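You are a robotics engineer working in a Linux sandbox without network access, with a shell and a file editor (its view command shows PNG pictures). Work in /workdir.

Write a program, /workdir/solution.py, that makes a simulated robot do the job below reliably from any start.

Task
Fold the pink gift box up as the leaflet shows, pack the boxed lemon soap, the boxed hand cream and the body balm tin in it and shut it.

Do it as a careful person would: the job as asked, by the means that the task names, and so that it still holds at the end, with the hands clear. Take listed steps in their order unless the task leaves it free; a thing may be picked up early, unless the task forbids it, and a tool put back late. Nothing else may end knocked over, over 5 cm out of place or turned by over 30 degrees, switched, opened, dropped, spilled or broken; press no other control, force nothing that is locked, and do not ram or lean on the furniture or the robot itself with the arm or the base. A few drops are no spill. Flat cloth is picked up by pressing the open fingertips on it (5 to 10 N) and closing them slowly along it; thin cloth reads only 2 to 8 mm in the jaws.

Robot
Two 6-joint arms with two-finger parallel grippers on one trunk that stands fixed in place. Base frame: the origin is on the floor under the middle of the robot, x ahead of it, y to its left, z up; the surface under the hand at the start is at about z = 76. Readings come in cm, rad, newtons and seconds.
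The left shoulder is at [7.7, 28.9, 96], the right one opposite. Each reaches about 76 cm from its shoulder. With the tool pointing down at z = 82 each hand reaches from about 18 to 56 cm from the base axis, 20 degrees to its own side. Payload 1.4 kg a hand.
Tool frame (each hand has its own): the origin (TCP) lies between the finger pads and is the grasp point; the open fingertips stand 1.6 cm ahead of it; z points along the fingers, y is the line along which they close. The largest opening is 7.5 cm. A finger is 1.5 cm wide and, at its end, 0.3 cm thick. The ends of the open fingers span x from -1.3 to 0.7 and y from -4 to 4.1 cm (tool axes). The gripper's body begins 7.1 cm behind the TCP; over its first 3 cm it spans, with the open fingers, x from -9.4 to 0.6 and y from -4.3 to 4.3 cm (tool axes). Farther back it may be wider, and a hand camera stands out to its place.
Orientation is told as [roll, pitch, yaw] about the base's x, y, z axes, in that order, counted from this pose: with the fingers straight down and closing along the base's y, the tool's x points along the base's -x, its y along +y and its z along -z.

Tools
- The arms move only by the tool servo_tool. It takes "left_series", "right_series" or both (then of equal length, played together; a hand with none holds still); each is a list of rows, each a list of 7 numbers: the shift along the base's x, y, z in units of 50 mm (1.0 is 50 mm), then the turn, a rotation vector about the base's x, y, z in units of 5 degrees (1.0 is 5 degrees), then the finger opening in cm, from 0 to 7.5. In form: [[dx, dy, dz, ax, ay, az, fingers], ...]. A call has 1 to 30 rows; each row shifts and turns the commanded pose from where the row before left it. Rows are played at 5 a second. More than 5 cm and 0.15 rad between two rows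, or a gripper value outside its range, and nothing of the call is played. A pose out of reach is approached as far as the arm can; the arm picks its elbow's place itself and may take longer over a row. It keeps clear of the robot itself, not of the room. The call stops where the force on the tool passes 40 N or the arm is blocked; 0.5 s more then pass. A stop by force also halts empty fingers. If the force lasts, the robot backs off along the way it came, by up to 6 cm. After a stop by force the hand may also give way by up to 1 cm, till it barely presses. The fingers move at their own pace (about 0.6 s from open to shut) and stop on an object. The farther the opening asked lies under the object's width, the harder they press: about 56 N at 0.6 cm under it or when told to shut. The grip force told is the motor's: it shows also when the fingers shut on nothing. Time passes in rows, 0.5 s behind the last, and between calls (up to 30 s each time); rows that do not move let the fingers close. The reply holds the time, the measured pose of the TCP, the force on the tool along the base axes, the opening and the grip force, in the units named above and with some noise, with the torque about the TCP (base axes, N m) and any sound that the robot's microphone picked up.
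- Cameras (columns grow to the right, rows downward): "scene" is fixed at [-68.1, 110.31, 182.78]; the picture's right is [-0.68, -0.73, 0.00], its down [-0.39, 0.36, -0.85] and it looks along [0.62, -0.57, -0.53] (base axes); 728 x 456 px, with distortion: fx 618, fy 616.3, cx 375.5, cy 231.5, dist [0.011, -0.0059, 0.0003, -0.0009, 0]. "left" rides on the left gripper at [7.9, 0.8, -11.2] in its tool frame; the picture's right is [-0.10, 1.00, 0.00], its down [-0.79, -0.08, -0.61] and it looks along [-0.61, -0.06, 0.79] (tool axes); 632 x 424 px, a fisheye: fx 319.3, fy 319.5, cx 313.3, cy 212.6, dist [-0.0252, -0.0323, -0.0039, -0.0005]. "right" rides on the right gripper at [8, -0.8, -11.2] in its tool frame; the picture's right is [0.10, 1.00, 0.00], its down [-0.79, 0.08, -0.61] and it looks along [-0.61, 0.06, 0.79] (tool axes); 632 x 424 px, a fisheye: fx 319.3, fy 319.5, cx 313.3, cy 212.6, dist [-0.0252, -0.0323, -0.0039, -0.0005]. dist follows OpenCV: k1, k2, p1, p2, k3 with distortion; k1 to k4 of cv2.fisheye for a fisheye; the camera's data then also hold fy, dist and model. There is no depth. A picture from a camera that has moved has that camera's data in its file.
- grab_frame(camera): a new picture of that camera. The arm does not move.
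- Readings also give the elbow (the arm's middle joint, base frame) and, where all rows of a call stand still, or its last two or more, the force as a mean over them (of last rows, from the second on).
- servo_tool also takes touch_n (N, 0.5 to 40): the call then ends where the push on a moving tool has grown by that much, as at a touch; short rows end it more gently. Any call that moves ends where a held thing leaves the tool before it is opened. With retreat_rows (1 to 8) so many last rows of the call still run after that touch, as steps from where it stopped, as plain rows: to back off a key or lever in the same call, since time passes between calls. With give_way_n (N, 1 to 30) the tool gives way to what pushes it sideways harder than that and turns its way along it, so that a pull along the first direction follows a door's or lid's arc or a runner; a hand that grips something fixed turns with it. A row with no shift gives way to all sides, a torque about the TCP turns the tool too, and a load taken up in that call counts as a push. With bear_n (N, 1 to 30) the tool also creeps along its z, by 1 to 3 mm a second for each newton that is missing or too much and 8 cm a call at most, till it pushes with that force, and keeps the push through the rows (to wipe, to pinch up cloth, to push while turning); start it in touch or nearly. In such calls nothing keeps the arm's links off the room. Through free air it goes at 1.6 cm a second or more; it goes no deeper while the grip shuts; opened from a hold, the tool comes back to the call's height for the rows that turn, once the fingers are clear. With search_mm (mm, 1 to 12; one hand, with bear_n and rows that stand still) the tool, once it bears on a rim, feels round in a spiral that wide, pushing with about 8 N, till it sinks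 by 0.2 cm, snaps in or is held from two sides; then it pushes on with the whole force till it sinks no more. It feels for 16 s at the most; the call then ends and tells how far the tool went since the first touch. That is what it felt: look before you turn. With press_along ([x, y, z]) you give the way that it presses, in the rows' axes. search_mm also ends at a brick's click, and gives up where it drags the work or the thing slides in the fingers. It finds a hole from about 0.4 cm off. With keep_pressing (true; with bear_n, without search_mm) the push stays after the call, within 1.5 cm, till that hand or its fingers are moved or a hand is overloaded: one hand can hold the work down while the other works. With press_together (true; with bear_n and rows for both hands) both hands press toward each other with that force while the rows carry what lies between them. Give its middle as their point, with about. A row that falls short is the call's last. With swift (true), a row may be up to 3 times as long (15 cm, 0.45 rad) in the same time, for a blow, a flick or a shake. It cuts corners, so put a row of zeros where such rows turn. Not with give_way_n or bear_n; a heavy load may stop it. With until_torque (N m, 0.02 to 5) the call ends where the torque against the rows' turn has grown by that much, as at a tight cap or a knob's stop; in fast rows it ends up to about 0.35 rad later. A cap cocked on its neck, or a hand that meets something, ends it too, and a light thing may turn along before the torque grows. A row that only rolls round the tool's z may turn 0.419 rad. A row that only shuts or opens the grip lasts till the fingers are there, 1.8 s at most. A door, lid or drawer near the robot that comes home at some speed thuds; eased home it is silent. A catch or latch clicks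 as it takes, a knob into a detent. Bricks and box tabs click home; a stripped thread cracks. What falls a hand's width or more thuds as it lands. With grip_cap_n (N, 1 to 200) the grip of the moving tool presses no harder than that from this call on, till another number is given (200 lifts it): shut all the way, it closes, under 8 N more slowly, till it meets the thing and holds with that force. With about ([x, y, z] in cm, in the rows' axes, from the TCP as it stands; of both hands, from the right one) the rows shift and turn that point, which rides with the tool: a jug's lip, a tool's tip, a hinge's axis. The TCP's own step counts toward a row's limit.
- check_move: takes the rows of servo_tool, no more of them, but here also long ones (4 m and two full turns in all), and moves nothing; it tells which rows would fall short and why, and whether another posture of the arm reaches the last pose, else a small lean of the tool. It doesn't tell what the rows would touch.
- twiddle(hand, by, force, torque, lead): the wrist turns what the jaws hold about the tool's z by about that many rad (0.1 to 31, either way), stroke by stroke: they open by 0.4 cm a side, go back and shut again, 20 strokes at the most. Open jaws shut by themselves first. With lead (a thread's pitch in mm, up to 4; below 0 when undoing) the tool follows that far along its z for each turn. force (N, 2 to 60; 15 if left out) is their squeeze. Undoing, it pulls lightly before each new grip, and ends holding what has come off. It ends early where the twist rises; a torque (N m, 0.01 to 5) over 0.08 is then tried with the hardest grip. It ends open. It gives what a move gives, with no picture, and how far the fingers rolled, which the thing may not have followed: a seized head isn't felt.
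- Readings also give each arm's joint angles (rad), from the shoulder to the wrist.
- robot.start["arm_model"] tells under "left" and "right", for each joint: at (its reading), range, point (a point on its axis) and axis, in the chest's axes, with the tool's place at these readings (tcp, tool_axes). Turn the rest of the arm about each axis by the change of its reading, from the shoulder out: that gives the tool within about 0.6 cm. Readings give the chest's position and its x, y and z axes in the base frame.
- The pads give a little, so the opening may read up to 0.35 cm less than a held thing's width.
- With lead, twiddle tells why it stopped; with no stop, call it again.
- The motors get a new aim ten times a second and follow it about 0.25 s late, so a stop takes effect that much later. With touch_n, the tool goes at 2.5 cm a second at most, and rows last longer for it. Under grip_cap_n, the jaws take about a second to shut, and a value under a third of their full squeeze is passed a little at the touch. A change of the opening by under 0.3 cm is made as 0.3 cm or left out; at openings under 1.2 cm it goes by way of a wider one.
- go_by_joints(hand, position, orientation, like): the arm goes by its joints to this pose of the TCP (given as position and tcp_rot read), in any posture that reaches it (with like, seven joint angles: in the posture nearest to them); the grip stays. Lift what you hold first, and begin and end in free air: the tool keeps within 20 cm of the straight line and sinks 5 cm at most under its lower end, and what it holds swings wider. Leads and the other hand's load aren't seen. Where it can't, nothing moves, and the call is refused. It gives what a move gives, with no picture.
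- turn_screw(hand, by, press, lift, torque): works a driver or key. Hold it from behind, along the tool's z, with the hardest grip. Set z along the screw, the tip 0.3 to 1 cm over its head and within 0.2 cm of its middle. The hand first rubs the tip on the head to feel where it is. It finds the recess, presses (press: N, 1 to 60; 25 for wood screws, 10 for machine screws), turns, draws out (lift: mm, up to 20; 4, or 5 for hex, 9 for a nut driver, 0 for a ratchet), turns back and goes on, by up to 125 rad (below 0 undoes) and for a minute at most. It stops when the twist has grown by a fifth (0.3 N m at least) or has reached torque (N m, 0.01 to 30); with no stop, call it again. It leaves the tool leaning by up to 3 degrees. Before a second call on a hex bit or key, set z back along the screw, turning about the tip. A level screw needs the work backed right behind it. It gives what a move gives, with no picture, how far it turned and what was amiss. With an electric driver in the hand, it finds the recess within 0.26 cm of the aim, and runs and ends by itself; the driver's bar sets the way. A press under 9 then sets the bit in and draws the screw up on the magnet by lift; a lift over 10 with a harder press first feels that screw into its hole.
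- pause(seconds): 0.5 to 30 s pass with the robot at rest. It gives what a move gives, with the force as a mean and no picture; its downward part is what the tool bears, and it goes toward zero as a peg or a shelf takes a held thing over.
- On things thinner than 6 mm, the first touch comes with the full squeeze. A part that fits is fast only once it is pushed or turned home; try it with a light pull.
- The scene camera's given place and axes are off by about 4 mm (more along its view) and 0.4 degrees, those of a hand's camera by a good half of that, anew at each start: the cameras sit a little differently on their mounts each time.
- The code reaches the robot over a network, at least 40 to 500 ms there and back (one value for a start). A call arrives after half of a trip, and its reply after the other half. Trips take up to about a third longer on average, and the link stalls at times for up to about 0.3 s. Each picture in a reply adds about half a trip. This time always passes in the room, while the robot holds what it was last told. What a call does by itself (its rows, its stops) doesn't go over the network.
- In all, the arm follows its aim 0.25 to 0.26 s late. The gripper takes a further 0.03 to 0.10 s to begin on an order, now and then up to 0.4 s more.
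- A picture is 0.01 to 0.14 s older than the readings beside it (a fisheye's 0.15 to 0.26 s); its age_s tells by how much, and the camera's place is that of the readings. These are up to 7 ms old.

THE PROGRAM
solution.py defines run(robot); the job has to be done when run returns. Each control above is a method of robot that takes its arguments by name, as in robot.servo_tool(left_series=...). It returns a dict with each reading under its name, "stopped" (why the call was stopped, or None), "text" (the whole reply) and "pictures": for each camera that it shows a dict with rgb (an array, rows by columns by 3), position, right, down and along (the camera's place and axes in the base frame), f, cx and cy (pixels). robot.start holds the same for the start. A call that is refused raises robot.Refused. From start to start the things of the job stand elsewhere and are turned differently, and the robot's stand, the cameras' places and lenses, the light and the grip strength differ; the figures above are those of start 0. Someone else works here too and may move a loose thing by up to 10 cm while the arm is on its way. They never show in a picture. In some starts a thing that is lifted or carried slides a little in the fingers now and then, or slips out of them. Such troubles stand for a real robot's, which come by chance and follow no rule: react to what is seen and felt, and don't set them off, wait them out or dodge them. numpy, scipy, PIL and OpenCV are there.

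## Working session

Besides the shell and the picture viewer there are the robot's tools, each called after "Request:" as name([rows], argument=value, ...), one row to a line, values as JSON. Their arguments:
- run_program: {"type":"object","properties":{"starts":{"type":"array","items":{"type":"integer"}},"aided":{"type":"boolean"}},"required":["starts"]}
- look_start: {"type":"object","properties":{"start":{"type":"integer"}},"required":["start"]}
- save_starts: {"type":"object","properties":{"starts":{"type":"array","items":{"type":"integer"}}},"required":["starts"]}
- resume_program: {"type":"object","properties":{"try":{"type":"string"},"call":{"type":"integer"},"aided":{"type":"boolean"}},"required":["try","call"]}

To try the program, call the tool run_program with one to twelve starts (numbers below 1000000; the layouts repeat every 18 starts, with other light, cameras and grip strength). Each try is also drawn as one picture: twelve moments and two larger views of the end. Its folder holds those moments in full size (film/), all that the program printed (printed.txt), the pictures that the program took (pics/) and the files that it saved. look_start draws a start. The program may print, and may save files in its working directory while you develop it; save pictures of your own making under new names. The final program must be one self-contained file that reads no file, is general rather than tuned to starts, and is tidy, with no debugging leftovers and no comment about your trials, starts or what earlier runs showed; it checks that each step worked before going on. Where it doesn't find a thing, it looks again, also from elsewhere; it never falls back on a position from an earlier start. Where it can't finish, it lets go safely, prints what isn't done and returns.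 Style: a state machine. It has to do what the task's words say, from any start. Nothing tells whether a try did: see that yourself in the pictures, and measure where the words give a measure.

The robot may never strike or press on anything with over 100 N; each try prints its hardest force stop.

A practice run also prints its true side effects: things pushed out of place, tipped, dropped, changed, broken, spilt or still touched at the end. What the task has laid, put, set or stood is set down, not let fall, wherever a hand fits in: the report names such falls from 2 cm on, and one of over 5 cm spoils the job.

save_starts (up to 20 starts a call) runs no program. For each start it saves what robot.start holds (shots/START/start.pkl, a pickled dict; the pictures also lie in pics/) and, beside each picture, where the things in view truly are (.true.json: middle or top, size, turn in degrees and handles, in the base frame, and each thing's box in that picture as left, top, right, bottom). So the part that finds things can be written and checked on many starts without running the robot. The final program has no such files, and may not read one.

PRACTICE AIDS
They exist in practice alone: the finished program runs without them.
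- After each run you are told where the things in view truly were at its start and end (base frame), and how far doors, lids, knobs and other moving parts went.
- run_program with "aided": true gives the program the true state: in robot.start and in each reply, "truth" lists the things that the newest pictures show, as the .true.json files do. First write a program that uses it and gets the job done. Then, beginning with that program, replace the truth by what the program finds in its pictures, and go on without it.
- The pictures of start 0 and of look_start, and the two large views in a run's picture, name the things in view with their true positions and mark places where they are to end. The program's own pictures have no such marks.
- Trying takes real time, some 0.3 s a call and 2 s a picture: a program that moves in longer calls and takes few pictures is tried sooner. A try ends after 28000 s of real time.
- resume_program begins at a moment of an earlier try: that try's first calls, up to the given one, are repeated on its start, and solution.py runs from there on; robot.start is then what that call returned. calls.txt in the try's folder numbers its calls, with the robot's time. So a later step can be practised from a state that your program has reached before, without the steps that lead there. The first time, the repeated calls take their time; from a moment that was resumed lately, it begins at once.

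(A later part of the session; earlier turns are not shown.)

```bash
cd /workdir; ls; ls src dev; wc -l src/*.py
```

```text
__pycache__
dev
pics
runs
shots
solution.py
src
start0
tab.py
dev:
blob.py
blob_.py
build.sh
cal1.py
cal2.py
cal3.py
cal4.py
e1.py
e10.py
e11.py
e12.py
e13.py
e14.py
e15.py
e16.py
e17.py
e18.py
e19.py
e2.py
e20.py
e21.py
e22.py
e23.py
e24.py
e25.py
e26.py
e27.py
e28.py
e29.py
e3.py
e30.py
e31.py
e32.py
e33.py
e34.py
e4.py
e5.py
e6.py
e7.py
e8.py
e9.py
fing.py
fit0.py
fit1.py
fit2.py
fit3.py
g1.py
geo.py
kin.py
kq.py
leaf.py
lib0.py
lib1.py
lib2.py
lib3.py
lib4.py
lib5.py
lib6.py
mk.sh
mock.py
mock2.py
mock_extra.py
off.py
plan.py
pr.sh
shim.py
src_old
src_v1
t1.py
t10.py
t2.py
t3.py
t4.py
t5.py
t6.py
t7.py
t8.py
t9.py
top.py
util.py
v1.py
v2.py
x1.py

src:
a_geom.py
b_box.py
c_vision.py
c_world.py
d_robot.py
e_fold.py
f_lid.py
g_pack.py
h_job.py
  187 src/a_geom.py
  198 src/b_box.py
  261 src/c_vision.py
  107 src/c_world.py
  366 src/d_robot.py
  345 src/e_fold.py
  154 src/f_lid.py
  135 src/g_pack.py
  384 src/h_job.py
 2137 total
```

```bash
cd /workdir; cat src/a_geom.py src/b_box.py
```

```text
"""Fold the pink gift box as its leaflet shows, pack the three toiletries and shut the lid.

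Lengths are in cm. The box's own axes are u (away from the robot), v (to the box's front)
and z (up from the table). A hand's place is the point between its fingertips.
"""
import collections
import copy
import enum
import functools
import itertools
from typing import NamedTuple

import cv2
import numpy as np
from scipy.ndimage import map_coordinates
from scipy.optimize import least_squares
from scipy.spatial.distance import cdist
from scipy.spatial.transform import Rotation

rad, deg, norm = np.radians, np.degrees, np.linalg.norm
U, V, UP = np.eye(3)
ZERO = np.zeros(3)
TABLE = 76.0
LEFT, RIGHT = HANDS = ('left', 'right')
SCENE = 'scene'
SIDE = {LEFT: 1., RIGHT: -1.}
OTHER = {LEFT: RIGHT, RIGHT: LEFT}


class Setback(Exception):
    """A step did not go as it should have."""


# ---------------------------------------------------------------- geometry

def vec(*values):
    return np.array(values, float)


def unit(v):
    return v / (norm(v, axis=-1, keepdims=True) + 1e-12)


def turn(rotvec):
    return cv2.Rodrigues(np.asarray(rotvec, float))[0]


def rotvec(R):
    return Rotation.from_matrix(R).as_rotvec()


def rx(a):
    c, s = np.cos(a), np.sin(a)
    return np.array([[1, 0, 0], [0, c, -s], [0, s, c]])


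def ry(a):
    c, s = np.cos(a), np.sin(a)
    return np.array([[c, 0, s], [0, 1, 0], [-s, 0, c]])


def rz(a):
    c, s = np.cos(a), np.sin(a)
    return np.array([[c, -s, 0], [s, c, 0], [0, 0, 1]])


def wrap(a):
    return (a + np.pi) % (2 * np.pi) - np.pi


def polar(first, second, degrees):
    """The direction that is turned from the first one toward the second."""
    return np.cos(rad(degrees)) * first + np.sin(rad(degrees)) * second


def balls(points, radius):
    return np.c_[points, np.full(len(points), radius)]


def grid(*axes):
    return np.array(list(itertools.product(*axes)), float)


def segment_distance(points, a, b):
    t = np.clip((points - a) @ (b - a) / ((b - a) @ (b - a)), 0, 1)
    return norm(points - a - t[:, None] * (b - a), axis=1)


# ---------------------------------------------------------------- the arms' build

DOWN = np.diag([-1., 1, -1])
TIP = vec(0, 0, 1.66)
LIMITS = np.array([[-2.583, 3.019], [-1.536, 2.059], [0.035, 3.054],
                   [-1.536, 1.536], [0.035, 3.107], [-2.059, 2.059]])
STIFFNESS = vec(80, 80, 80, 10, 10, 10)
UPPER_ARM, FOREARM, FOREARM_KINK = 26.4, np.hypot(24.5, 6), np.arctan2(6, 24.5)
PLATE = np.array([(-10, -42, 80), (16.4, 42, 85)])
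LINK_WEIGHTS = vec(1.4, 1, .45, .4, .65) * 9.81


def hand(yaw=0, lean_u=0, lean_v=0):
    """Tool axes: fingers down, turned by yaw, then tipped toward +v and +u (degrees)."""
    return ry(-rad(lean_u)) @ rx(rad(lean_v)) @ rz(rad(yaw)) @ DOWN


def forward(h, q, shift=ZERO):
    """Fingertips, tool axes, and each joint's place and axis, for joint angles q."""
    s = SIDE[h]
    base, Ra = vec(6, 30 * s, 96) + shift, rz(-s * q[0])
    shoulder, Rb = base + 2 * Ra[:, 0], Ra @ ry(q[1])
    elbow, Rc = shoulder + UPPER_ARM * Rb[:, 2], Rb @ ry(q[2] - np.pi / 2)
    wrist, Rd = elbow + Rc @ vec(24.5, 0, 6), Rc @ ry(q[3] - np.pi / 2)
    palm, Re = wrist - 7.4 * Rd[:, 2], Rd @ rx(s * (q[4] - np.pi / 2))
    R = Re @ rz(s * q[5]) @ DOWN
    places = np.array([base, shoulder, elbow, wrist, palm, palm])
    axes = np.array([-s * UP, Ra[:, 1], Ra[:, 1], Ra[:, 1], s * Rd[:, 0], s * Re[:, 2]])
    return palm + R @ (vec(4.4, 0, 16.63) + TIP), R, places, axes


def inverse(h, tip, R):
    """Joint angles for a pose, and the margin (rad) to the nearest limit; below 0 is out of reach."""
    s = SIDE[h]
    palm = tip - R @ (vec(4.4, 0, 16.63) + TIP) - vec(6, 30 * s, 96)
    azimuth = np.arctan2(palm[1], palm[0])
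    z = rz(-azimuth) @ R[:, 2]
    sideways, pitch = np.arcsin(np.clip(z[1], -1, 1)), np.arctan2(-z[0], -z[2])
    out, up = np.hypot(palm[0], palm[1]) - 2 + 7.4 * np.sin(pitch), palm[2] + 7.4 * np.cos(pitch)
    span = np.hypot(out, up)
    bend = np.arccos(np.clip((span ** 2 - UPPER_ARM ** 2 - FOREARM ** 2) / (2 * UPPER_ARM * FOREARM), -1, 1))
    q1 = np.arctan2(out, up) - np.arctan2(FOREARM * np.sin(bend), UPPER_ARM + FOREARM * np.cos(bend))
    q2 = bend + FOREARM_KINK
    roll = (rz(azimuth) @ ry(pitch) @ rx(sideways)).T @ R @ DOWN
    q = vec(-s * azimuth, q1, q2, wrap(pitch + np.pi - q1 - q2), np.pi / 2 + s * sideways,
            s * np.arctan2(roll[1, 0], roll[0, 0]))
    return q, min(joint_margin(q), (UPPER_ARM + FOREARM - span) / 10)


def joint_margin(q):
    return min((q - LIMITS[:, 0]).min(), (LIMITS[:, 1] - q).min())


def gravity_torque(h, q):
    _, R, P, axes = forward(h, q)
    middles = np.vstack([(P[1:4] + P[2:5]) / 2, P[4] + 3 * R[:, 2], P[4] + 8 * R[:, 2] + R[:, 0]])
    torque = np.zeros(6)
    for i in range(1, 6):
        lever = LINK_WEIGHTS[i - 1:] @ (middles[i - 1:] - P[i]) / 100
        torque[i] = lever[0] * axes[i, 1] - lever[1] * axes[i, 0]
    return torque


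def hand_distance(points, opening):
    """Signed distance of points (tool axes, from the fingertips) to the fingers, body and camera."""
    def solid(*faces):
        faces = np.array(faces)
        return norm(np.maximum(faces, 0), axis=0) + np.minimum(faces.max(0), 0)

    top = np.maximum
    x, wide, back = points[..., 0], np.abs(points[..., 1]), -points[..., 2]
    y = wide - opening / 2
    return np.min([
        solid(top(-back, back - 3), top(x - .67 - .06 * back, (-.54 - .73 * back - x) / 1.24),
              top(-y, y - .27 - .13 * back)),
        solid(top(3 - back, back - 8), top(x - 1, top((2.37 - 1.7 * back - x) / 1.97, -9.2 - x)),
              top(-y, top((y + .6 - .42 * back) / 1.08, y - 2.3))),
        solid(top(7.6 - back, back - 10.8), top(x - .7, -9.4 - x), wide - 4.4),
        solid(top(10 - back, back - 22), np.hypot(x + 4.4, wide) - 3.3),
        solid(top(11.3 - back, back - 17), top(x - 10.8, -x), wide - 2.6)], axis=0)


def hand_corners(opening):
    """Corners of the hand's outline, in tool axes from the fingertips."""
    rings = ((0, (-.54, .67), opening / 2 + .27), (3, (-2.8, .9), opening / 2 + .66),
             (7, (-9.3, 1), opening / 2 + 2.3), (10.8, (-9.4, .7), 4.4),
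             (11.3, (6, 10.8), 2.6), (17, (-7.7, 3, 10.8), 2.6))
    return np.array([(x, s * y, -back) for back, xs, y in rings for x in xs for s in (-1, 1)])


def arm_balls(frame, opening):
    """Balls (x, y, z, radius) that roughly cover an arm and its hand."""
    tip, R, P, _ = frame
    links = [balls(np.linspace(a, b, 8), 4.) for a, b in zip(P[1:4], P[2:5])]
    fingers = [(x, s * (opening / 2 + y), z, r) for s in (-1, 1)
               for x, y, z, r in ((0, 0, -.7, 1), (-.8, 0, -2.7, 1.9), (-1.3, .3, -5, 2.6), (-4.5, .3, -6, 2.6))]
    parts = np.array(fingers + [(x, y, -9, 3.3) for x in (-1.8, -6.8) for y in (-2.2, 2.2)]
                     + [(-4.4, 0, -14, 4), (3, 0, -15, 2), (8.5, 0, -13.5, 3)])
    return np.vstack(links + [np.c_[parts[:, :3] @ R.T + tip, parts[:, 3]]])


# ---------------------------------------------------------------- the box

HALF_CARD = 0.135
SIDE_CREASE, WALL_CREASE, EAR_CREASE, WING_CREASE = 9.15, 8.68, 8.35, 8.7
SIDE_HEIGHT, WALL, WALL_TOP, INNER_WALL, LID = 5.14, 5.12, 0.7, 4.9, 16.27
FAR, NEAR, FRONT, BACK = 1, -1, 1, -1


def side_name(su):
    return ('far' if su == FAR else 'near') + ' side'


def ear_name(su, sv):
    return ('far' if su == FAR else 'near') + (' front' if sv == FRONT else ' back') + ' ear'


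def wing_name(su):
    return ('far' if su == FAR else 'near') + ' wing'


def blank_panels():
    """name: (parent, a point of its crease, the way out from the crease, outline) on the flat blank."""
    def mirrored(*half):
        return np.array(half + tuple((-u, v) for u, v in half[::-1]))

    panels = {
        'base': (None, ZERO, V, mirrored((9.15, -8.68), (9.15, 8.68))),
        'front wall': ('base', 8.68 * V, V, mirrored((9.33, 8.68), (9.33, 13.78))),
        'wall top': ('front wall', 13.78 * V, V, mirrored((8.9, 13.78), (8.9, 14.48))),
        'inner wall': ('wall top', 14.48 * V, V, mirrored((8.9, 14.48), (8.63, 19.38))),
        'back wall': ('base', -8.68 * V, -V, mirrored((9.17, -13.83), (9.17, -8.68))),
        'lid': ('back wall', -13.83 * V, -V, mirrored((8.7, -30.1), (8.7, -13.83))),
        'flap': ('lid', -30.1 * V, -V, mirrored((7.03, -34.3), (8.24, -30.1)))}
    side = np.array([(9.15, -8.35), (14.29, -8.35), (14.29, 8.35), (9.15, 8.35)])
    ear = np.array([(9.5, 8.35), (14.12, 8.35), (14.12, 12.2), (13.1, 14.28), (9.5, 14.28)])
    wing = np.array([(8.7, -14.5), (10.33, -15.15), (11.85, -16.87), (13, -19.2), (13, -27.78), (8.7, -29.43)])
    for su in (FAR, NEAR):
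        panels[side_name(su)] = ('base', SIDE_CREASE * su * U, su * U, side * [su, 1])
        for sv in (FRONT, BACK):
            panels[ear_name(su, sv)] = (side_name(su), EAR_CREASE * sv * V, sv * V, ear * [su, sv])
        panels[wing_name(su)] = ('lid', WING_CREASE * su * U, su * U, wing * [su, 1])
    return panels


class Blank:
    """The die-cut card: its panels, and points sampled over their faces and along their rims."""

    def __init__(self):
        self.panels = blank_panels()
        self.names = list(self.panels)
        count = len(self.names)
        self.parent = [p and self.names.index(p) for p, *_ in self.panels.values()]
        self.crease = np.array([p[1] for p in self.panels.values()])
        self.axis = np.cross([p[2] for p in self.panels.values()], UP)
        self.carried = np.eye(count)
        for i in range(1, count):
            self.carried[i] += self.carried[self.parent[i]]
        self.sides = np.zeros((count, 6, 3))
        rims = []
        for i, (*_, outline) in enumerate(self.panels.values()):
            for k, (a, b) in enumerate(zip(outline, np.roll(outline, -1, 0))):
                length, along = norm(b - a), unit(b - a)
                out = vec(along[1], -along[0])
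                out *= np.sign(out @ (a - outline.mean(0)))
                self.sides[i, k] = *out, -out @ a
                rims += [(i, *(a + t * along), 0, *out, 0) for t in np.arange(.45, length - .3, .55)]
        rims = np.array(rims)
        rims = rims[(rims[:, 2] < 19) | (np.abs(np.abs(rims[:, 1]) - 5) > 2)]  # not at the two tabs
        self.rim_panel, self.rim, self.rim_out = rims[:, 0].astype(int), rims[:, 1:4], rims[:, 4:]
        self.rim_cut = ~self.covering(self.rim + .05 * self.rim_out).any(1)
        spots = grid(np.arange(-14, 14.1, 1.4), np.arange(-34, 19.5, 1.4), [0])
        inside, self.face_panel = np.nonzero(self.covering(spots))
        self.face = spots[inside]

    def covering(self, points):
        """Which panels cover each point of the flat blank."""
        return (np.einsum('pkj,nj->npk', self.sides[..., :2], points[:, :2]) + self.sides[..., 2] <= 0).all(2)


BLANK = Blank()
BOX_SIZE = 3 + len(BLANK.names)
FRONT_EDGE = (WALL_CREASE + HALF_CARD) * V


def crease_index(name):
    return 3 + BLANK.names.index(name)


class Box:
    """The box for one state: x, y, its turn, the tilt of its base and the angle of each crease."""

    def __init__(self, state):
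        self.state = state[:BOX_SIZE].copy()
        self.place, self.axes = np.r_[state[:2], TABLE], rz(state[2])

    def __getitem__(self, name):
        return deg(self.state[crease_index(name)])

    def moved(self, pose):
        return Box(np.r_[pose, self.state[3:]])

    def world(self, points):
        return self.place + np.asarray(points, float) @ self.axes.T

    def local(self, points):
        return (points - self.place) @ self.axes

    def frames(self):
        """Each panel's turn and shift from the flat blank to the robot's base frame."""
        R, t = [self.axes @ rx(-rad(self['base']))], [self.world(tilted(self['base'], HALF_CARD * UP))]
        for i, angle in enumerate(self.state[4:], 1):
            fold, up = turn(angle * BLANK.axis[i]), BLANK.parent[i]
            R.append(R[up] @ fold)
            t.append(t[up] + R[up] @ (BLANK.crease[i] - fold @ BLANK.crease[i]))
        return np.array(R), np.array(t)

    def surface(self, rims=False):
        """Points on the card."""
        points, panel = BLANK.face, BLANK.face_panel
        if rims:
            points, panel = np.vstack([points, BLANK.rim[::2]]), np.r_[panel, BLANK.rim_panel[::2]]
        R, t = self.frames()
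        return np.einsum('nij,nj->ni', R[panel], points) + t[panel]


def tilted(degrees, point):
    """A point of the box when that is tipped up about its lower front edge."""
    return FRONT_EDGE + rx(-rad(degrees)) @ (point - FRONT_EDGE)


def first_hits(frames, origin, points):
    """Where the ray from the origin through each point meets each panel (1 is at the point)."""
    R, t = frames
    start = np.einsum('pji,pj->pi', R, origin - t)
    ray = np.einsum('pji,nj->npi', R, points - origin)
    reach = -start[:, 2] / np.where(np.abs(ray[..., 2]) < 1e-9, 1e-9, ray[..., 2])
    spot = start[:, :2] + reach[..., None] * ray[..., :2]
    inside = (np.einsum('pkj,npj->npk', BLANK.sides[..., :2], spot) + BLANK.sides[..., 2] <= .02).all(2)
    return np.where(inside & (reach > 0), reach, np.inf)


# ---------------------------------------------------------------- what is believed

# An arm's errors: each joint's offset, its flex under load and its play, the camera's seat, the arm's shift.
OFFSET, FLEX, PLAY, SEAT, SHIFT = slice(0, 6), slice(6, 12), slice(12, 18), slice(18, 24), slice(24, 27)
ARM_MEAN = np.r_[np.zeros(6), rad([0, .05, .06, .5, .5, .5]), np.zeros(15)]
ARM_SPREAD = np.r_[rad([.5, .5, .5, 2.5, 2.2, 2.7]), rad([.02, .04, .07, .3, .3, .2]), rad([.2, .12, .12, .2, .2, .2]),
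                   .22, .2, .25, rad([.22, .22, .22]), .3, .3, .3]
PART = {LEFT: BOX_SIZE + np.arange(27), RIGHT: BOX_SIZE + 27 + np.arange(27)}
POSE = np.arange(3)


class Belief:
    """One Gaussian over the box's state and the errors of both arms."""

    def __init__(self):
        self.state = np.r_[np.zeros(BOX_SIZE), ARM_MEAN, ARM_MEAN]
        root = np.diag(np.r_[3, 3, .1, np.full(BOX_SIZE - 3, .002), ARM_SPREAD, ARM_SPREAD])
        for part in PART.values():  # the wrist's offsets turn the hand but hardly move its fingertips
            root[part[0]] += .38 * root[part[4]]
            root[part[SHIFT][0]] += 24 * root[part[3]]
        self.cov = root @ root.T

    @property
    def box(self):
        return Box(self.state)

    def spread(self, name):
        return deg(np.sqrt(self.cov[crease_index(name), crease_index(name)]))

    def reset(self, index, value, spread):
        self.state[index] = value
        self.cov[index], self.cov[:, index] = 0, 0
        self.cov[index, index] = np.square(spread)

    def measure(self, index, value, cov):
        gain = self.cov[:, index] @ np.linalg.inv(self.cov[np.ix_(index, index)] + cov)
        self.state, self.cov = self.state + gain @ (value - self.state[index]), self.cov - gain @ self.cov[index]

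    def expect(self, name, angle=None, spread=2.):
        """Say at what angle a crease should now stand, and how sure that is (degrees)."""
        self.reset(crease_index(name), rad(self.box[name] if angle is None else angle), rad(spread))

    def loosen(self, shift=.6, degrees=2., creases=1.):
        """The box has been handled and may have given way by so much."""
        bent = np.abs(self.state[3:BOX_SIZE]) > rad(2)
        index = np.arange(BOX_SIZE)
        self.cov[index, index] += np.r_[shift, shift, rad(degrees), rad(creases) * (bent + .1)] ** 2

    def fade(self, h, kept):
        """An arm has moved, so less is known of its play."""
        index = PART[h][PLAY]
        self.state[index] *= kept
        self.cov[index] *= kept
        self.cov[:, index] *= kept
        self.cov[index, index] += (1 - kept ** 2) * ARM_SPREAD[PLAY] ** 2
```

```bash
cd /workdir; cat src/c_vision.py src/c_world.py
```

```text
# ---------------------------------------------------------------- pictures

def camera_pose(picture):
    a, _, b = np.linalg.svd(np.array([picture['right'], picture['down'], picture['along']]).T)
    return np.array(picture['position'], float), a @ b


def white_balance(picture):
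    """Channel gains that make the light, colourless surfaces of a picture grey."""
    rgb = cv2.blur(picture['rgb'], (5, 5)).reshape(-1, 3) + 1.
    grey = rgb[(np.ptp(rgb, axis=1) < .2 * rgb.max(1)) & (rgb.min(1) > 70) & (rgb.max(1) < 245)]
    return 1 / np.median(grey / grey.mean(1, keepdims=True), axis=0) if len(grey) > 500 else np.ones(3)


def ramp(value, low, high):
    return np.clip((value - low) / (high - low), 0, 1)


class View:
    """A picture with its camera's pose, its colour channels and what the robot hides of it."""

    def __init__(self, camera, picture, gains, hiding, locate=None):
        self.camera, self.picture, self.hiding, self.locate = camera, picture, hiding, locate
        self.position, self.axes = camera_pose(picture)
        self.rgb = picture['rgb'].astype(np.float32) * gains.astype(np.float32)
        self.light = self.rgb.sum(2) + 15
        self.red = self.rgb[..., 0] - self.rgb[..., 1]
        blue = cv2.GaussianBlur(self.rgb[..., 2] - self.rgb[..., 1], (0, 0), 1) / self.light
        self.pink = ramp(self.red / self.light, .035, .075) * ramp(blue, -.05, -.02)
        self.clear = np.zeros(self.light.shape, np.uint8)
        self.clear[3:-3, 3:-3] = 1

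    def place(self, state):
        if self.locate:
            self.position, self.axes = self.locate(state[PART[self.camera]])

    def pose_slopes(self, state):
        """How the camera shifts and turns with each of its errors."""
        errors = state[PART[self.camera]]
        poses = [self.locate(errors + step) for step in 1e-4 * np.eye(len(errors))]
        return np.array([np.r_[p - self.position, rotvec(R @ self.axes.T)] for p, R in poses]).T / 1e-4

    def blank_out(self, tip, R, opening):
        """Leave out the fisheye's dark corners and the hand that carries it."""
        rows, columns = np.indices(self.clear.shape)
        self.clear[np.hypot(columns - self.picture['cx'], rows - self.picture['cy']) > .98 * self.picture['f']] = 0
        finger = ([(-.54, 0, 0), (.67, 0, 0), (.67, .27, 0), (-2.8, 0, -3), (.9, .66, -3)],
                  [(-2.8, 0, -3), (.9, 0, -3), (.9, .66, -3), (-9, 0, -6.5), (1, 2, -6.5), (1, 0, -8), (1, 2, -8)])
        parts = [(np.array(p) + opening / 2 * V) * [1, s, 1] for p in finger for s in (-1, 1)]
        parts.append(np.array([(x, y, z) for x in (-9, .7) for y in (-4.8, 0, 4.8) for z in (-7.5, -14)]))
        mask = np.zeros_like(self.clear)
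        for part in parts:
            cv2.fillConvexPoly(mask, cv2.convexHull(self.project(part @ R.T + tip).astype(np.int32)), 1)
        self.clear[cv2.dilate(mask, np.ones((11, 11), np.uint8)) > 0] = 0

    def project(self, points):
        return project(self.picture, (points - self.position) @ self.axes)

    def floor_point(self, pixel, height):
        """The point at this height that shows at a pixel."""
        x, y = (pixel - [self.picture['cx'], self.picture['cy']]) / self.picture['f']
        ray = self.axes @ vec(x, y, np.hypot(x, y) / np.tan(np.hypot(x, y) + 1e-9) if self.locate else 1)
        return self.position + ray * (height - self.position[2]) / min(ray[2], -.05)

    def slope(self, points, normals):
        """How fast each point's picture moves along its normal as the point moves along x, y, z."""
        at = self.project(points)
        return np.stack([((self.project(points + .01 * d) - at) * normals).sum(1) * 100 for d in np.eye(3)], 1)

    def sees(self, points):
        """Whether points are in the picture, with no part of the robot before them."""
        rays = points - self.position
        seen = (read(self.clear, self.project(points), 0) > 0) & (unit(rays) @ self.axes[:, 2] > .4)
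        near, far = (np.sort((PLATE - self.position)[:, None] / (rays + 1e-9), axis=0)[k] for k in (0, 1))
        seen &= np.maximum(near.max(1), 0) > np.minimum(far.min(1), 1)
        for ball in self.hiding:
            middle = ball[:3] - self.position
            along = np.clip(rays @ middle / (rays ** 2).sum(1), 0, 1)
            seen &= norm(along[:, None] * rays - middle, axis=1) > ball[3]
        return seen


def project(picture, points):
    """Pixels of points given in the camera's axes."""
    k, (x, y, z) = picture['dist'], np.moveaxis(points, -1, 0)
    if picture['model'] == 'fisheye':
        r = np.maximum(np.hypot(x, y), 1e-9)
        angle = np.arctan2(r, z)
        t = np.minimum(angle, 1.25) ** 2
        gain = angle * (1 + t * (k[0] + t * (k[1] + t * (k[2] + t * k[3])))) / r
        x, y = x * gain, y * gain
    else:
        x, y = x / np.maximum(z, 1e-3), y / np.maximum(z, 1e-3)
        t = np.minimum(x * x + y * y, 2)
        gain = 1 + t * (k[0] + t * (k[1] + t * k[4]))
        x, y = (x * gain + 2 * k[2] * x * y + k[3] * (t + 2 * x * x),
                y * gain + 2 * k[3] * x * y + k[2] * (t + 2 * y * y))
    return np.stack([picture['cx'] + picture['f'] * x, picture['cy'] + picture['fy'] * y], -1)


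def read(channel, pixels, order=1):
    return map_coordinates(channel, [pixels[..., 1], pixels[..., 0]], order=order)


def search(views, points, weights, around, spans):
    """The x, y and turn within these spans at which a thing's points (z from the table) are the pinkest."""
    reach = np.ceil(np.abs(points[:, :2]).max() * 1.42 + max(spans[:2]))
    across = np.arange(-reach, reach + 1)
    levels, level = np.unique(np.round(points[:, 2]), return_inverse=True)
    space = np.stack(np.meshgrid(across + around[0], across + around[1], levels + TABLE, indexing='ij'), -1)
    cells = space.reshape(-1, 3)
    votes = sum((2 * read(v.pink, v.project(cells)) - 1) * v.sees(cells) for v in views).reshape(space.shape[:3])
    shifts = np.array(list(itertools.product(*(range(-int(s), int(s) + 1) for s in spans[:2]))))
    found = []
    for angle in around[2] + np.arange(-spans[2], spans[2] + .01, rad(3)):
        at = np.round((points @ rz(angle).T)[:, :2] + reach).astype(int) + shifts[:, None]
        scores = votes[at[..., 0], at[..., 1], level] @ weights
        found.append((scores.max() / np.abs(weights).sum(), *(around[:2] + shifts[scores.argmax()]), angle))
    score, *pose = max(found)
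    return np.array(pose), score


def window_means(profiles, start, stop):
    """Means of each profile from start to stop (in samples, one pair a profile), about every sample."""
    sums = np.c_[np.zeros(len(profiles)), np.cumsum(profiles, 1)]
    at = np.arange(profiles.shape[1])[None]
    a, b = (np.clip(at + np.reshape(k, (-1, 1)), 0, profiles.shape[1]) + np.zeros((len(profiles), 1), int)
            for k in (start, np.add(stop, 1)))
    return (np.take_along_axis(sums, b, 1) - np.take_along_axis(sums, a, 1)) / np.maximum(b - a, 1)


def centroid_near(weights, offsets, best, reach):
    weights = np.maximum(weights, 0) * (np.abs(offsets - offsets[best][:, None]) <= reach)
    return (weights * offsets).sum(1) / (weights.sum(1) + 1e-9)


def find_edges(view, pixels, normals, ranges, strips, lined):
    """Shift along each normal to where the pink ends or, if lined, to the grey strip of a cut edge."""
    offsets = np.arange(-np.ceil(ranges.max()) - 9, np.ceil(ranges.max()) + 9.1, .5)
    spots = pixels[:, None] + offsets[:, None] * normals[:, None]
    pink, red, light = read(view.pink, spots), read(view.red, spots), read(view.light, spots)
    half = np.clip(np.round(strips).astype(int), 1, 8)
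    before, after = window_means(pink, -10, -2), window_means(pink, 2, 10)
    step = (before - after) * (window_means(light, 2 * half + 2, 2 * half + 8) > .6 * window_means(light, -10, -2))
    tint = red / (light + 1)
    flanks = np.minimum(window_means(tint, -half - 6, -half - 2), window_means(tint, half + 2, half + 6))
    groove = (flanks - window_means(tint, -half, half)) / np.maximum(flanks, .08) * (flanks > .065)
    score = np.where(lined[:, None], groove * 2.5, step)
    score *= (window_means(read(view.clear, spots, 0), -10, 10) > .99) & (np.abs(offsets) <= ranges[:, None])
    best = (np.minimum(score, 1.2) * (1 - .25 * (offsets / ranges[:, None]) ** 2)).argmax(1)
    rows = np.arange(len(best))
    shift = np.where(lined, centroid_near(flanks[rows, best][:, None] - tint, offsets, best, half[:, None] / 2 + 1),
                     centroid_near(-np.gradient(red, axis=1), offsets, best, 2.5))
    return shift, score[rows, best] > .6


class Edges:
    """The rims of the card that a view should show: as an outline, or as a cut edge before more card."""

    def __init__(self, view, box):
        R, t = frames = box.frames()
        panel, cut = BLANK.rim_panel, BLANK.rim_cut
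        point = np.einsum('nij,nj->ni', R[panel], BLANK.rim) + t[panel]
        out, face = np.einsum('nij,nj->ni', R[panel], BLANK.rim_out), R[panel, :, 2]
        along, ray, distance = np.cross(face, out), unit(point - view.position), norm(point - view.position, axis=1)
        across = np.cross(along, ray)
        fine = norm(across, axis=1) > .3
        across = unit(across) * np.where((across * out).sum(1) < 0, -1, 1)[:, None]
        pixel = distance / view.picture['f']
        strip = np.abs((face * across).sum(1)) * 2 * HALF_CARD / pixel * cut * ((out * ray).sum(1) < 0)
        hits = first_hits(frames, view.position, point)
        hits[np.arange(len(point)), panel] = np.inf
        bare = hits.min(1) > 1 - np.where(cut, .05, .35) / distance
        depth = [first_hits(frames, view.position, point + ((k + np.sign(k) * strip / 2) * pixel)[:, None] * across).min(1)
                 for k in (-5, 3, 7)]
        card = np.isfinite(depth)
        lined = card[0] & card[1] & (strip > 1) & (depth[1] > 1 + .8 / distance)
        keep = fine & bare & (lined | card[0] & ~card[1] & ~card[2]) & view.sees(point)
        shift = np.where(cut[:, None], -np.sign((face * ray).sum(1))[:, None] * face, across)
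        self.point = point = (point + HALF_CARD * shift * ~lined[:, None])[keep]
        self.strip, self.lined, self.carried = strip[keep], lined[keep], BLANK.carried[panel[keep]]
        self.pixel = view.project(point)
        tangent, outward = (view.project(point + .02 * way[keep]) - self.pixel for way in (along, across))
        self.normal = unit(tangent[:, ::-1] * [1, -1] + 1e-12)
        self.normal *= np.sign((self.normal * outward).sum(1))[:, None]
        pivots = np.einsum('pij,pj->pi', R, BLANK.crease) + t
        swing = np.cross(np.einsum('pij,pj->pi', R, BLANK.axis), point[:, None] - pivots)
        swing[:, 0] = np.cross(-box.axes[:, 0], point - box.world(FRONT_EDGE))
        self.motion = np.concatenate([np.broadcast_to([U, V], (len(point), 2, 3)), np.cross(UP, point - box.place)[:, None],
                                      swing * self.carried[..., None]], 1)

    def slopes(self, view, state):
        """How far each edge moves in the picture with each number of the belief."""
        slope, J = view.slope(self.point, self.normal), np.zeros((len(self.point), len(state)))
        J[:, :BOX_SIZE] = np.einsum('nkj,nj->nk', self.motion, slope)
        J[:, PART[view.camera]] = np.c_[-slope, np.cross(slope, self.point - view.position)] @ view.pose_slopes(state)
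        return J


EDGE_NOISE = 1.5


class Fit:
    """A belief brought up to date with the edges that one view shows."""

    def __init__(self, view, prior):
        self.belief = belief = copy.deepcopy(prior)
        self.found = self.expected = np.zeros(len(BLANK.names))
        stiffness = np.linalg.inv(prior.cov)
        for scale in (1, 1, .6, .35, .2, .1, 0, 0):
            view.place(belief.state)
            edges = Edges(view, belief.box)
            if len(edges.point) < 15:
                break
            J = edges.slopes(view, belief.state)
            ranges = np.clip(2 * np.sqrt(np.abs((J @ (scale ** 2 * prior.cov + belief.cov) * J).sum(1))), 3, 45)
            shift, found = find_edges(view, edges.pixel, edges.normal, ranges, edges.strip, edges.lined)
            step = np.zeros(len(stiffness))
            for width in (1, .5, .25, .15, .1):
                weight = found / (1 + ((shift - J @ step) / np.maximum(width * ranges, .8)) ** 2) ** 2 / EDGE_NOISE ** 2
                information = (J.T * weight) @ J + stiffness
                step = np.linalg.solve(information, (J.T * weight) @ shift - stiffness @ (belief.state - prior.state))
            belief.state, belief.cov = belief.state + step, np.linalg.inv(information)
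            good = found & (np.abs(shift - J @ step) < 1.5)
            self.found, self.expected = good @ edges.carried, edges.carried.sum(0)
        self.surprise = (belief.state - prior.state) @ stiffness @ (belief.state - prior.state)
        self.share = self.found[0] / max(self.expected[0], 1)
        self.score = self.found[0] - .7 * (self.expected[0] - self.found[0]) - self.surprise / 2
        self.sound = self.found[0] >= 20 and self.share > .55 and self.surprise < 60


def fit_seat(pictures, seat):
    """The error of a hand camera's seat and its covariance, from the edges of the open fingers."""
    points, tangents, outs = [], [], []
    for mirror in (vec(1, 1, 1), vec(1, -1, 1)):
        for a, b, out, spots in (((.667, 4.02, -.13), (.854, 4.41, -3.16), V, np.linspace(.1, 1, 10)),
                                 ((-.544, 3.75, -.13), (-2.78, 3.75, -3.16), -U, np.linspace(.08, 1, 10)),
                                 ((.667, 3.75, -.13), (.667, 4.02, -.13), UP, (.35, .5, .65)),
                                 ((.667, 3.75, -.13), (-.544, 3.75, -.13), UP, (.3, .5, .7))):
            a, b = mirror * a, mirror * b
            points += [a + t * (b - a) for t in spots]
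            tangents, outs = tangents + [unit(b - a)] * len(spots), outs + [mirror * out] * len(spots)
    points, error, spread = np.array(points), np.zeros(6), ARM_SPREAD[SEAT]
    greys = [picture['rgb'].astype(np.float32).mean(2) for picture in pictures]

    def pixels(error, shift=ZERO):
        return project(pictures[0], (points + shift - seat[0] - error[:3]) @ turn(error[3:]) @ seat[1])

    for reach in (20, 14, 9, 6, 4, 4):
        at, offsets = pixels(error), np.arange(-reach, reach + .01, .25)
        normal = unit((pixels(error, .05 * np.array(tangents)) - at)[:, ::-1] * [1, -1])
        normal *= np.sign(((pixels(error, .05 * np.array(outs)) - at) * normal).sum(1))[:, None]
        profile = np.mean([read(grey, at[:, None] + offsets[:, None] * normal[:, None]) for grey in greys], 0)
        rise = np.maximum(profile[:, 4:] - profile[:, :-4], 0) ** 2
        seen = at + centroid_near(rise, offsets[2:-2], rise.argmax(1), 1.5)[:, None] * normal
        fit = least_squares(lambda e: np.r_[((pixels(e) - seen) * normal).sum(1) / .3, e / spread], error,
                            loss='soft_l1', x_scale=spread)
        error = fit.x
    return error, np.linalg.inv(fit.jac.T @ fit.jac)


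# ---------------------------------------------------------------- the leaflet and the goods

DRAWINGS = ((-14.8, 5.5, 3.2), (-2.3, 5.2, 3.6), (12.8, 4.6, 3.4), (-14.8, 14.5, 2), (-4.7, 14.3, 2), (6, 14, 2.2),
            (15.8, 14, 2.3), (-14.8, 23.2, 1.8), (-5, 23.2, 1.8), (5.3, 23.2, 1.8), (15.3, 23.6, 2))


def on_easel(spots):
    """Points of the leaflet (across, up its slope) from the middle of its easel."""
    return np.c_[.48 * spots[:, 1] - 9.65, -spots[:, 0], .88 * spots[:, 1]]


def find_leaflet(views):
    """Balls that cover the leaflet and the foot of its easel, found by its pink drawings; None if it is not seen."""
    spots = grid(np.arange(-20, 20.1, 1), np.arange(1, 28, 1.14))
    outside = np.min([norm(spots - (a, b), axis=1) - r for a, b, r in DRAWINGS], axis=0)
    weights = (outside < 0) / (outside < 0).sum() - (outside > 2) / (outside > 2).sum()
    pose, score = search(views, on_easel(spots), weights, vec(42, 42, rad(20)), (16, 16, rad(36)))
    if score < .1:
        return None
    points = np.vstack([on_easel(grid(np.linspace(-21, 21, 22), np.linspace(0, 30, 16))),
                        grid(np.linspace(-9.6, 9.6, 11), [-21], [0])])
    return balls(points @ rz(pose[2]).T + vec(*pose[:2], TABLE), .8)


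class Good(NamedTuple):
    """A thing to pack: its size, the hues of its coloured part, and where that part begins."""
    name: str
    size: tuple
    hues: tuple
    coloured_from: float = 0.

    @property
    def round(self):
        return self.size[0] == self.size[1]

    def outline(self, pose, lowest=0.):
        """Points along its upper and lower rim for a pose (x, y, z of its foot, turn)."""
        rim = np.array([polar(U, V, a) for a in range(0, 360, 15)]) if self.round else grid((-1, 0, 1), (-1, 0, 1), [0])
        points = np.vstack([rim * self.size / 2 + z * UP for z in (lowest, self.size[2])])
        return points @ rz(pose[3]).T + pose[:3]

    def balls(self, pose):
        across = (np.linspace(-s / 2 + 1, s / 2 - 1, int(s / 1.2)) for s in self.size[:2])
        points = grid(*across, [self.size[2] - 1])
        points = points[norm(points[:, :2], axis=1) < (1.8 if self.round else 9)]
        return balls(points @ rz(pose[3]).T + pose[:3], 1.1)


CREAM = Good('hand cream', (11.5, 3, 2.6), (95, 165))
SOAP = Good('lemon soap', (7.5, 4.8, 2.6), (38, 62))
TIN = Good('body balm tin', (5.2, 5.2, 2.4), (195, 230), 1.4)
GOODS = (CREAM, TIN, SOAP)
COMPASS = np.array([polar(U, V, a)[:2] for a in range(0, 360, 10)])


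class Patch(NamedTuple):
    """A patch of colour in a view: how far it reaches in each direction in which its end is seen."""
    view: View
    middle: np.ndarray
    directions: np.ndarray
    reach: np.ndarray


def patches(view, good):
    hue, saturation, value = np.moveaxis(cv2.cvtColor(cv2.GaussianBlur(view.rgb, (0, 0), .7), cv2.COLOR_RGB2HSV), 2, 0)
    mask = (hue > good.hues[0]) & (hue < good.hues[1]) & (saturation > (.55 if good is SOAP else .3)) & (value > 30)
    mask = cv2.morphologyEx(mask.astype(np.uint8), cv2.MORPH_OPEN, np.ones((2, 2), np.uint8), anchor=(0, 0))
    count, labels = cv2.connectedComponents(cv2.morphologyEx(mask, cv2.MORPH_CLOSE, np.ones((7, 7), np.uint8)))
    found = []
    for label in range(1, count):
        pixels = np.argwhere(labels == label)[:, ::-1]
        if len(pixels) >= 50:
            along = pixels @ COMPASS.T
            seen = read(view.clear, pixels[along.argmax(0)] + 2 * COMPASS, 0) > 0
            found.append(Patch(view, pixels.mean(0), COMPASS[seen], along.max(0)[seen] + .5))
    return [patch for patch in found if len(patch.reach) >= 16]


def fit_good(good, seen, start, height):
    """The pose at which a good fills these patches, and its misfit (cm); height is (z of its foot, spread)."""
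    def misfit(pose):
        points = good.outline(pose, good.coloured_from)
        return np.concatenate([((p.view.project(points) @ p.directions.T).max(0) - p.reach)
                               * norm(start - p.view.position) / p.view.picture['f'] for p in seen])

    fits = [least_squares(lambda pose: np.r_[misfit(pose) / .3, (pose[2] - height[0]) / height[1]],
                          vec(*start[:2], height[0], rad(a)), loss='soft_l1', max_nfev=15)
            for a in ((0,) if good.round else (0, 60, 120))]
    pose = min(fits, key=lambda fit: fit.cost).x
    return pose, np.sqrt(np.mean(misfit(pose) ** 2))


def find_good(good, views, around, radius, height=(TABLE + .7, .4)):
    """The pose of a good that lies within a radius of some place, or None if the views do not show it."""
    def spot(patch):
        return patch.view.floor_point(patch.middle, height[0] + .8 * good.size[2])

    seen = [patch for view in views for patch in patches(view, good) if norm(spot(patch)[:2] - around[:2]) < radius]
    fits = [(*fit_good(good, [patch], spot(patch), height), patch) for patch in seen]
    fits = [(pose, misfit, patch) for pose, misfit, patch in fits if misfit < .35 and abs(pose[2] - height[0]) < 1.5 + 2 * height[1]]
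    if not fits:
        return None
    best = min(fits, key=lambda fit: fit[1] + .01 * norm(fit[0][:2] - around[:2]) + .005 * norm(fit[0][:3] - fit[2].view.position))[0]
    same = [patch for pose, _, patch in fits if norm(pose[:2] - best[:2]) < 3 and patch.view.locate]
    return fit_good(good, same, best[:3], height)[0] if len(same) > 1 else best
```

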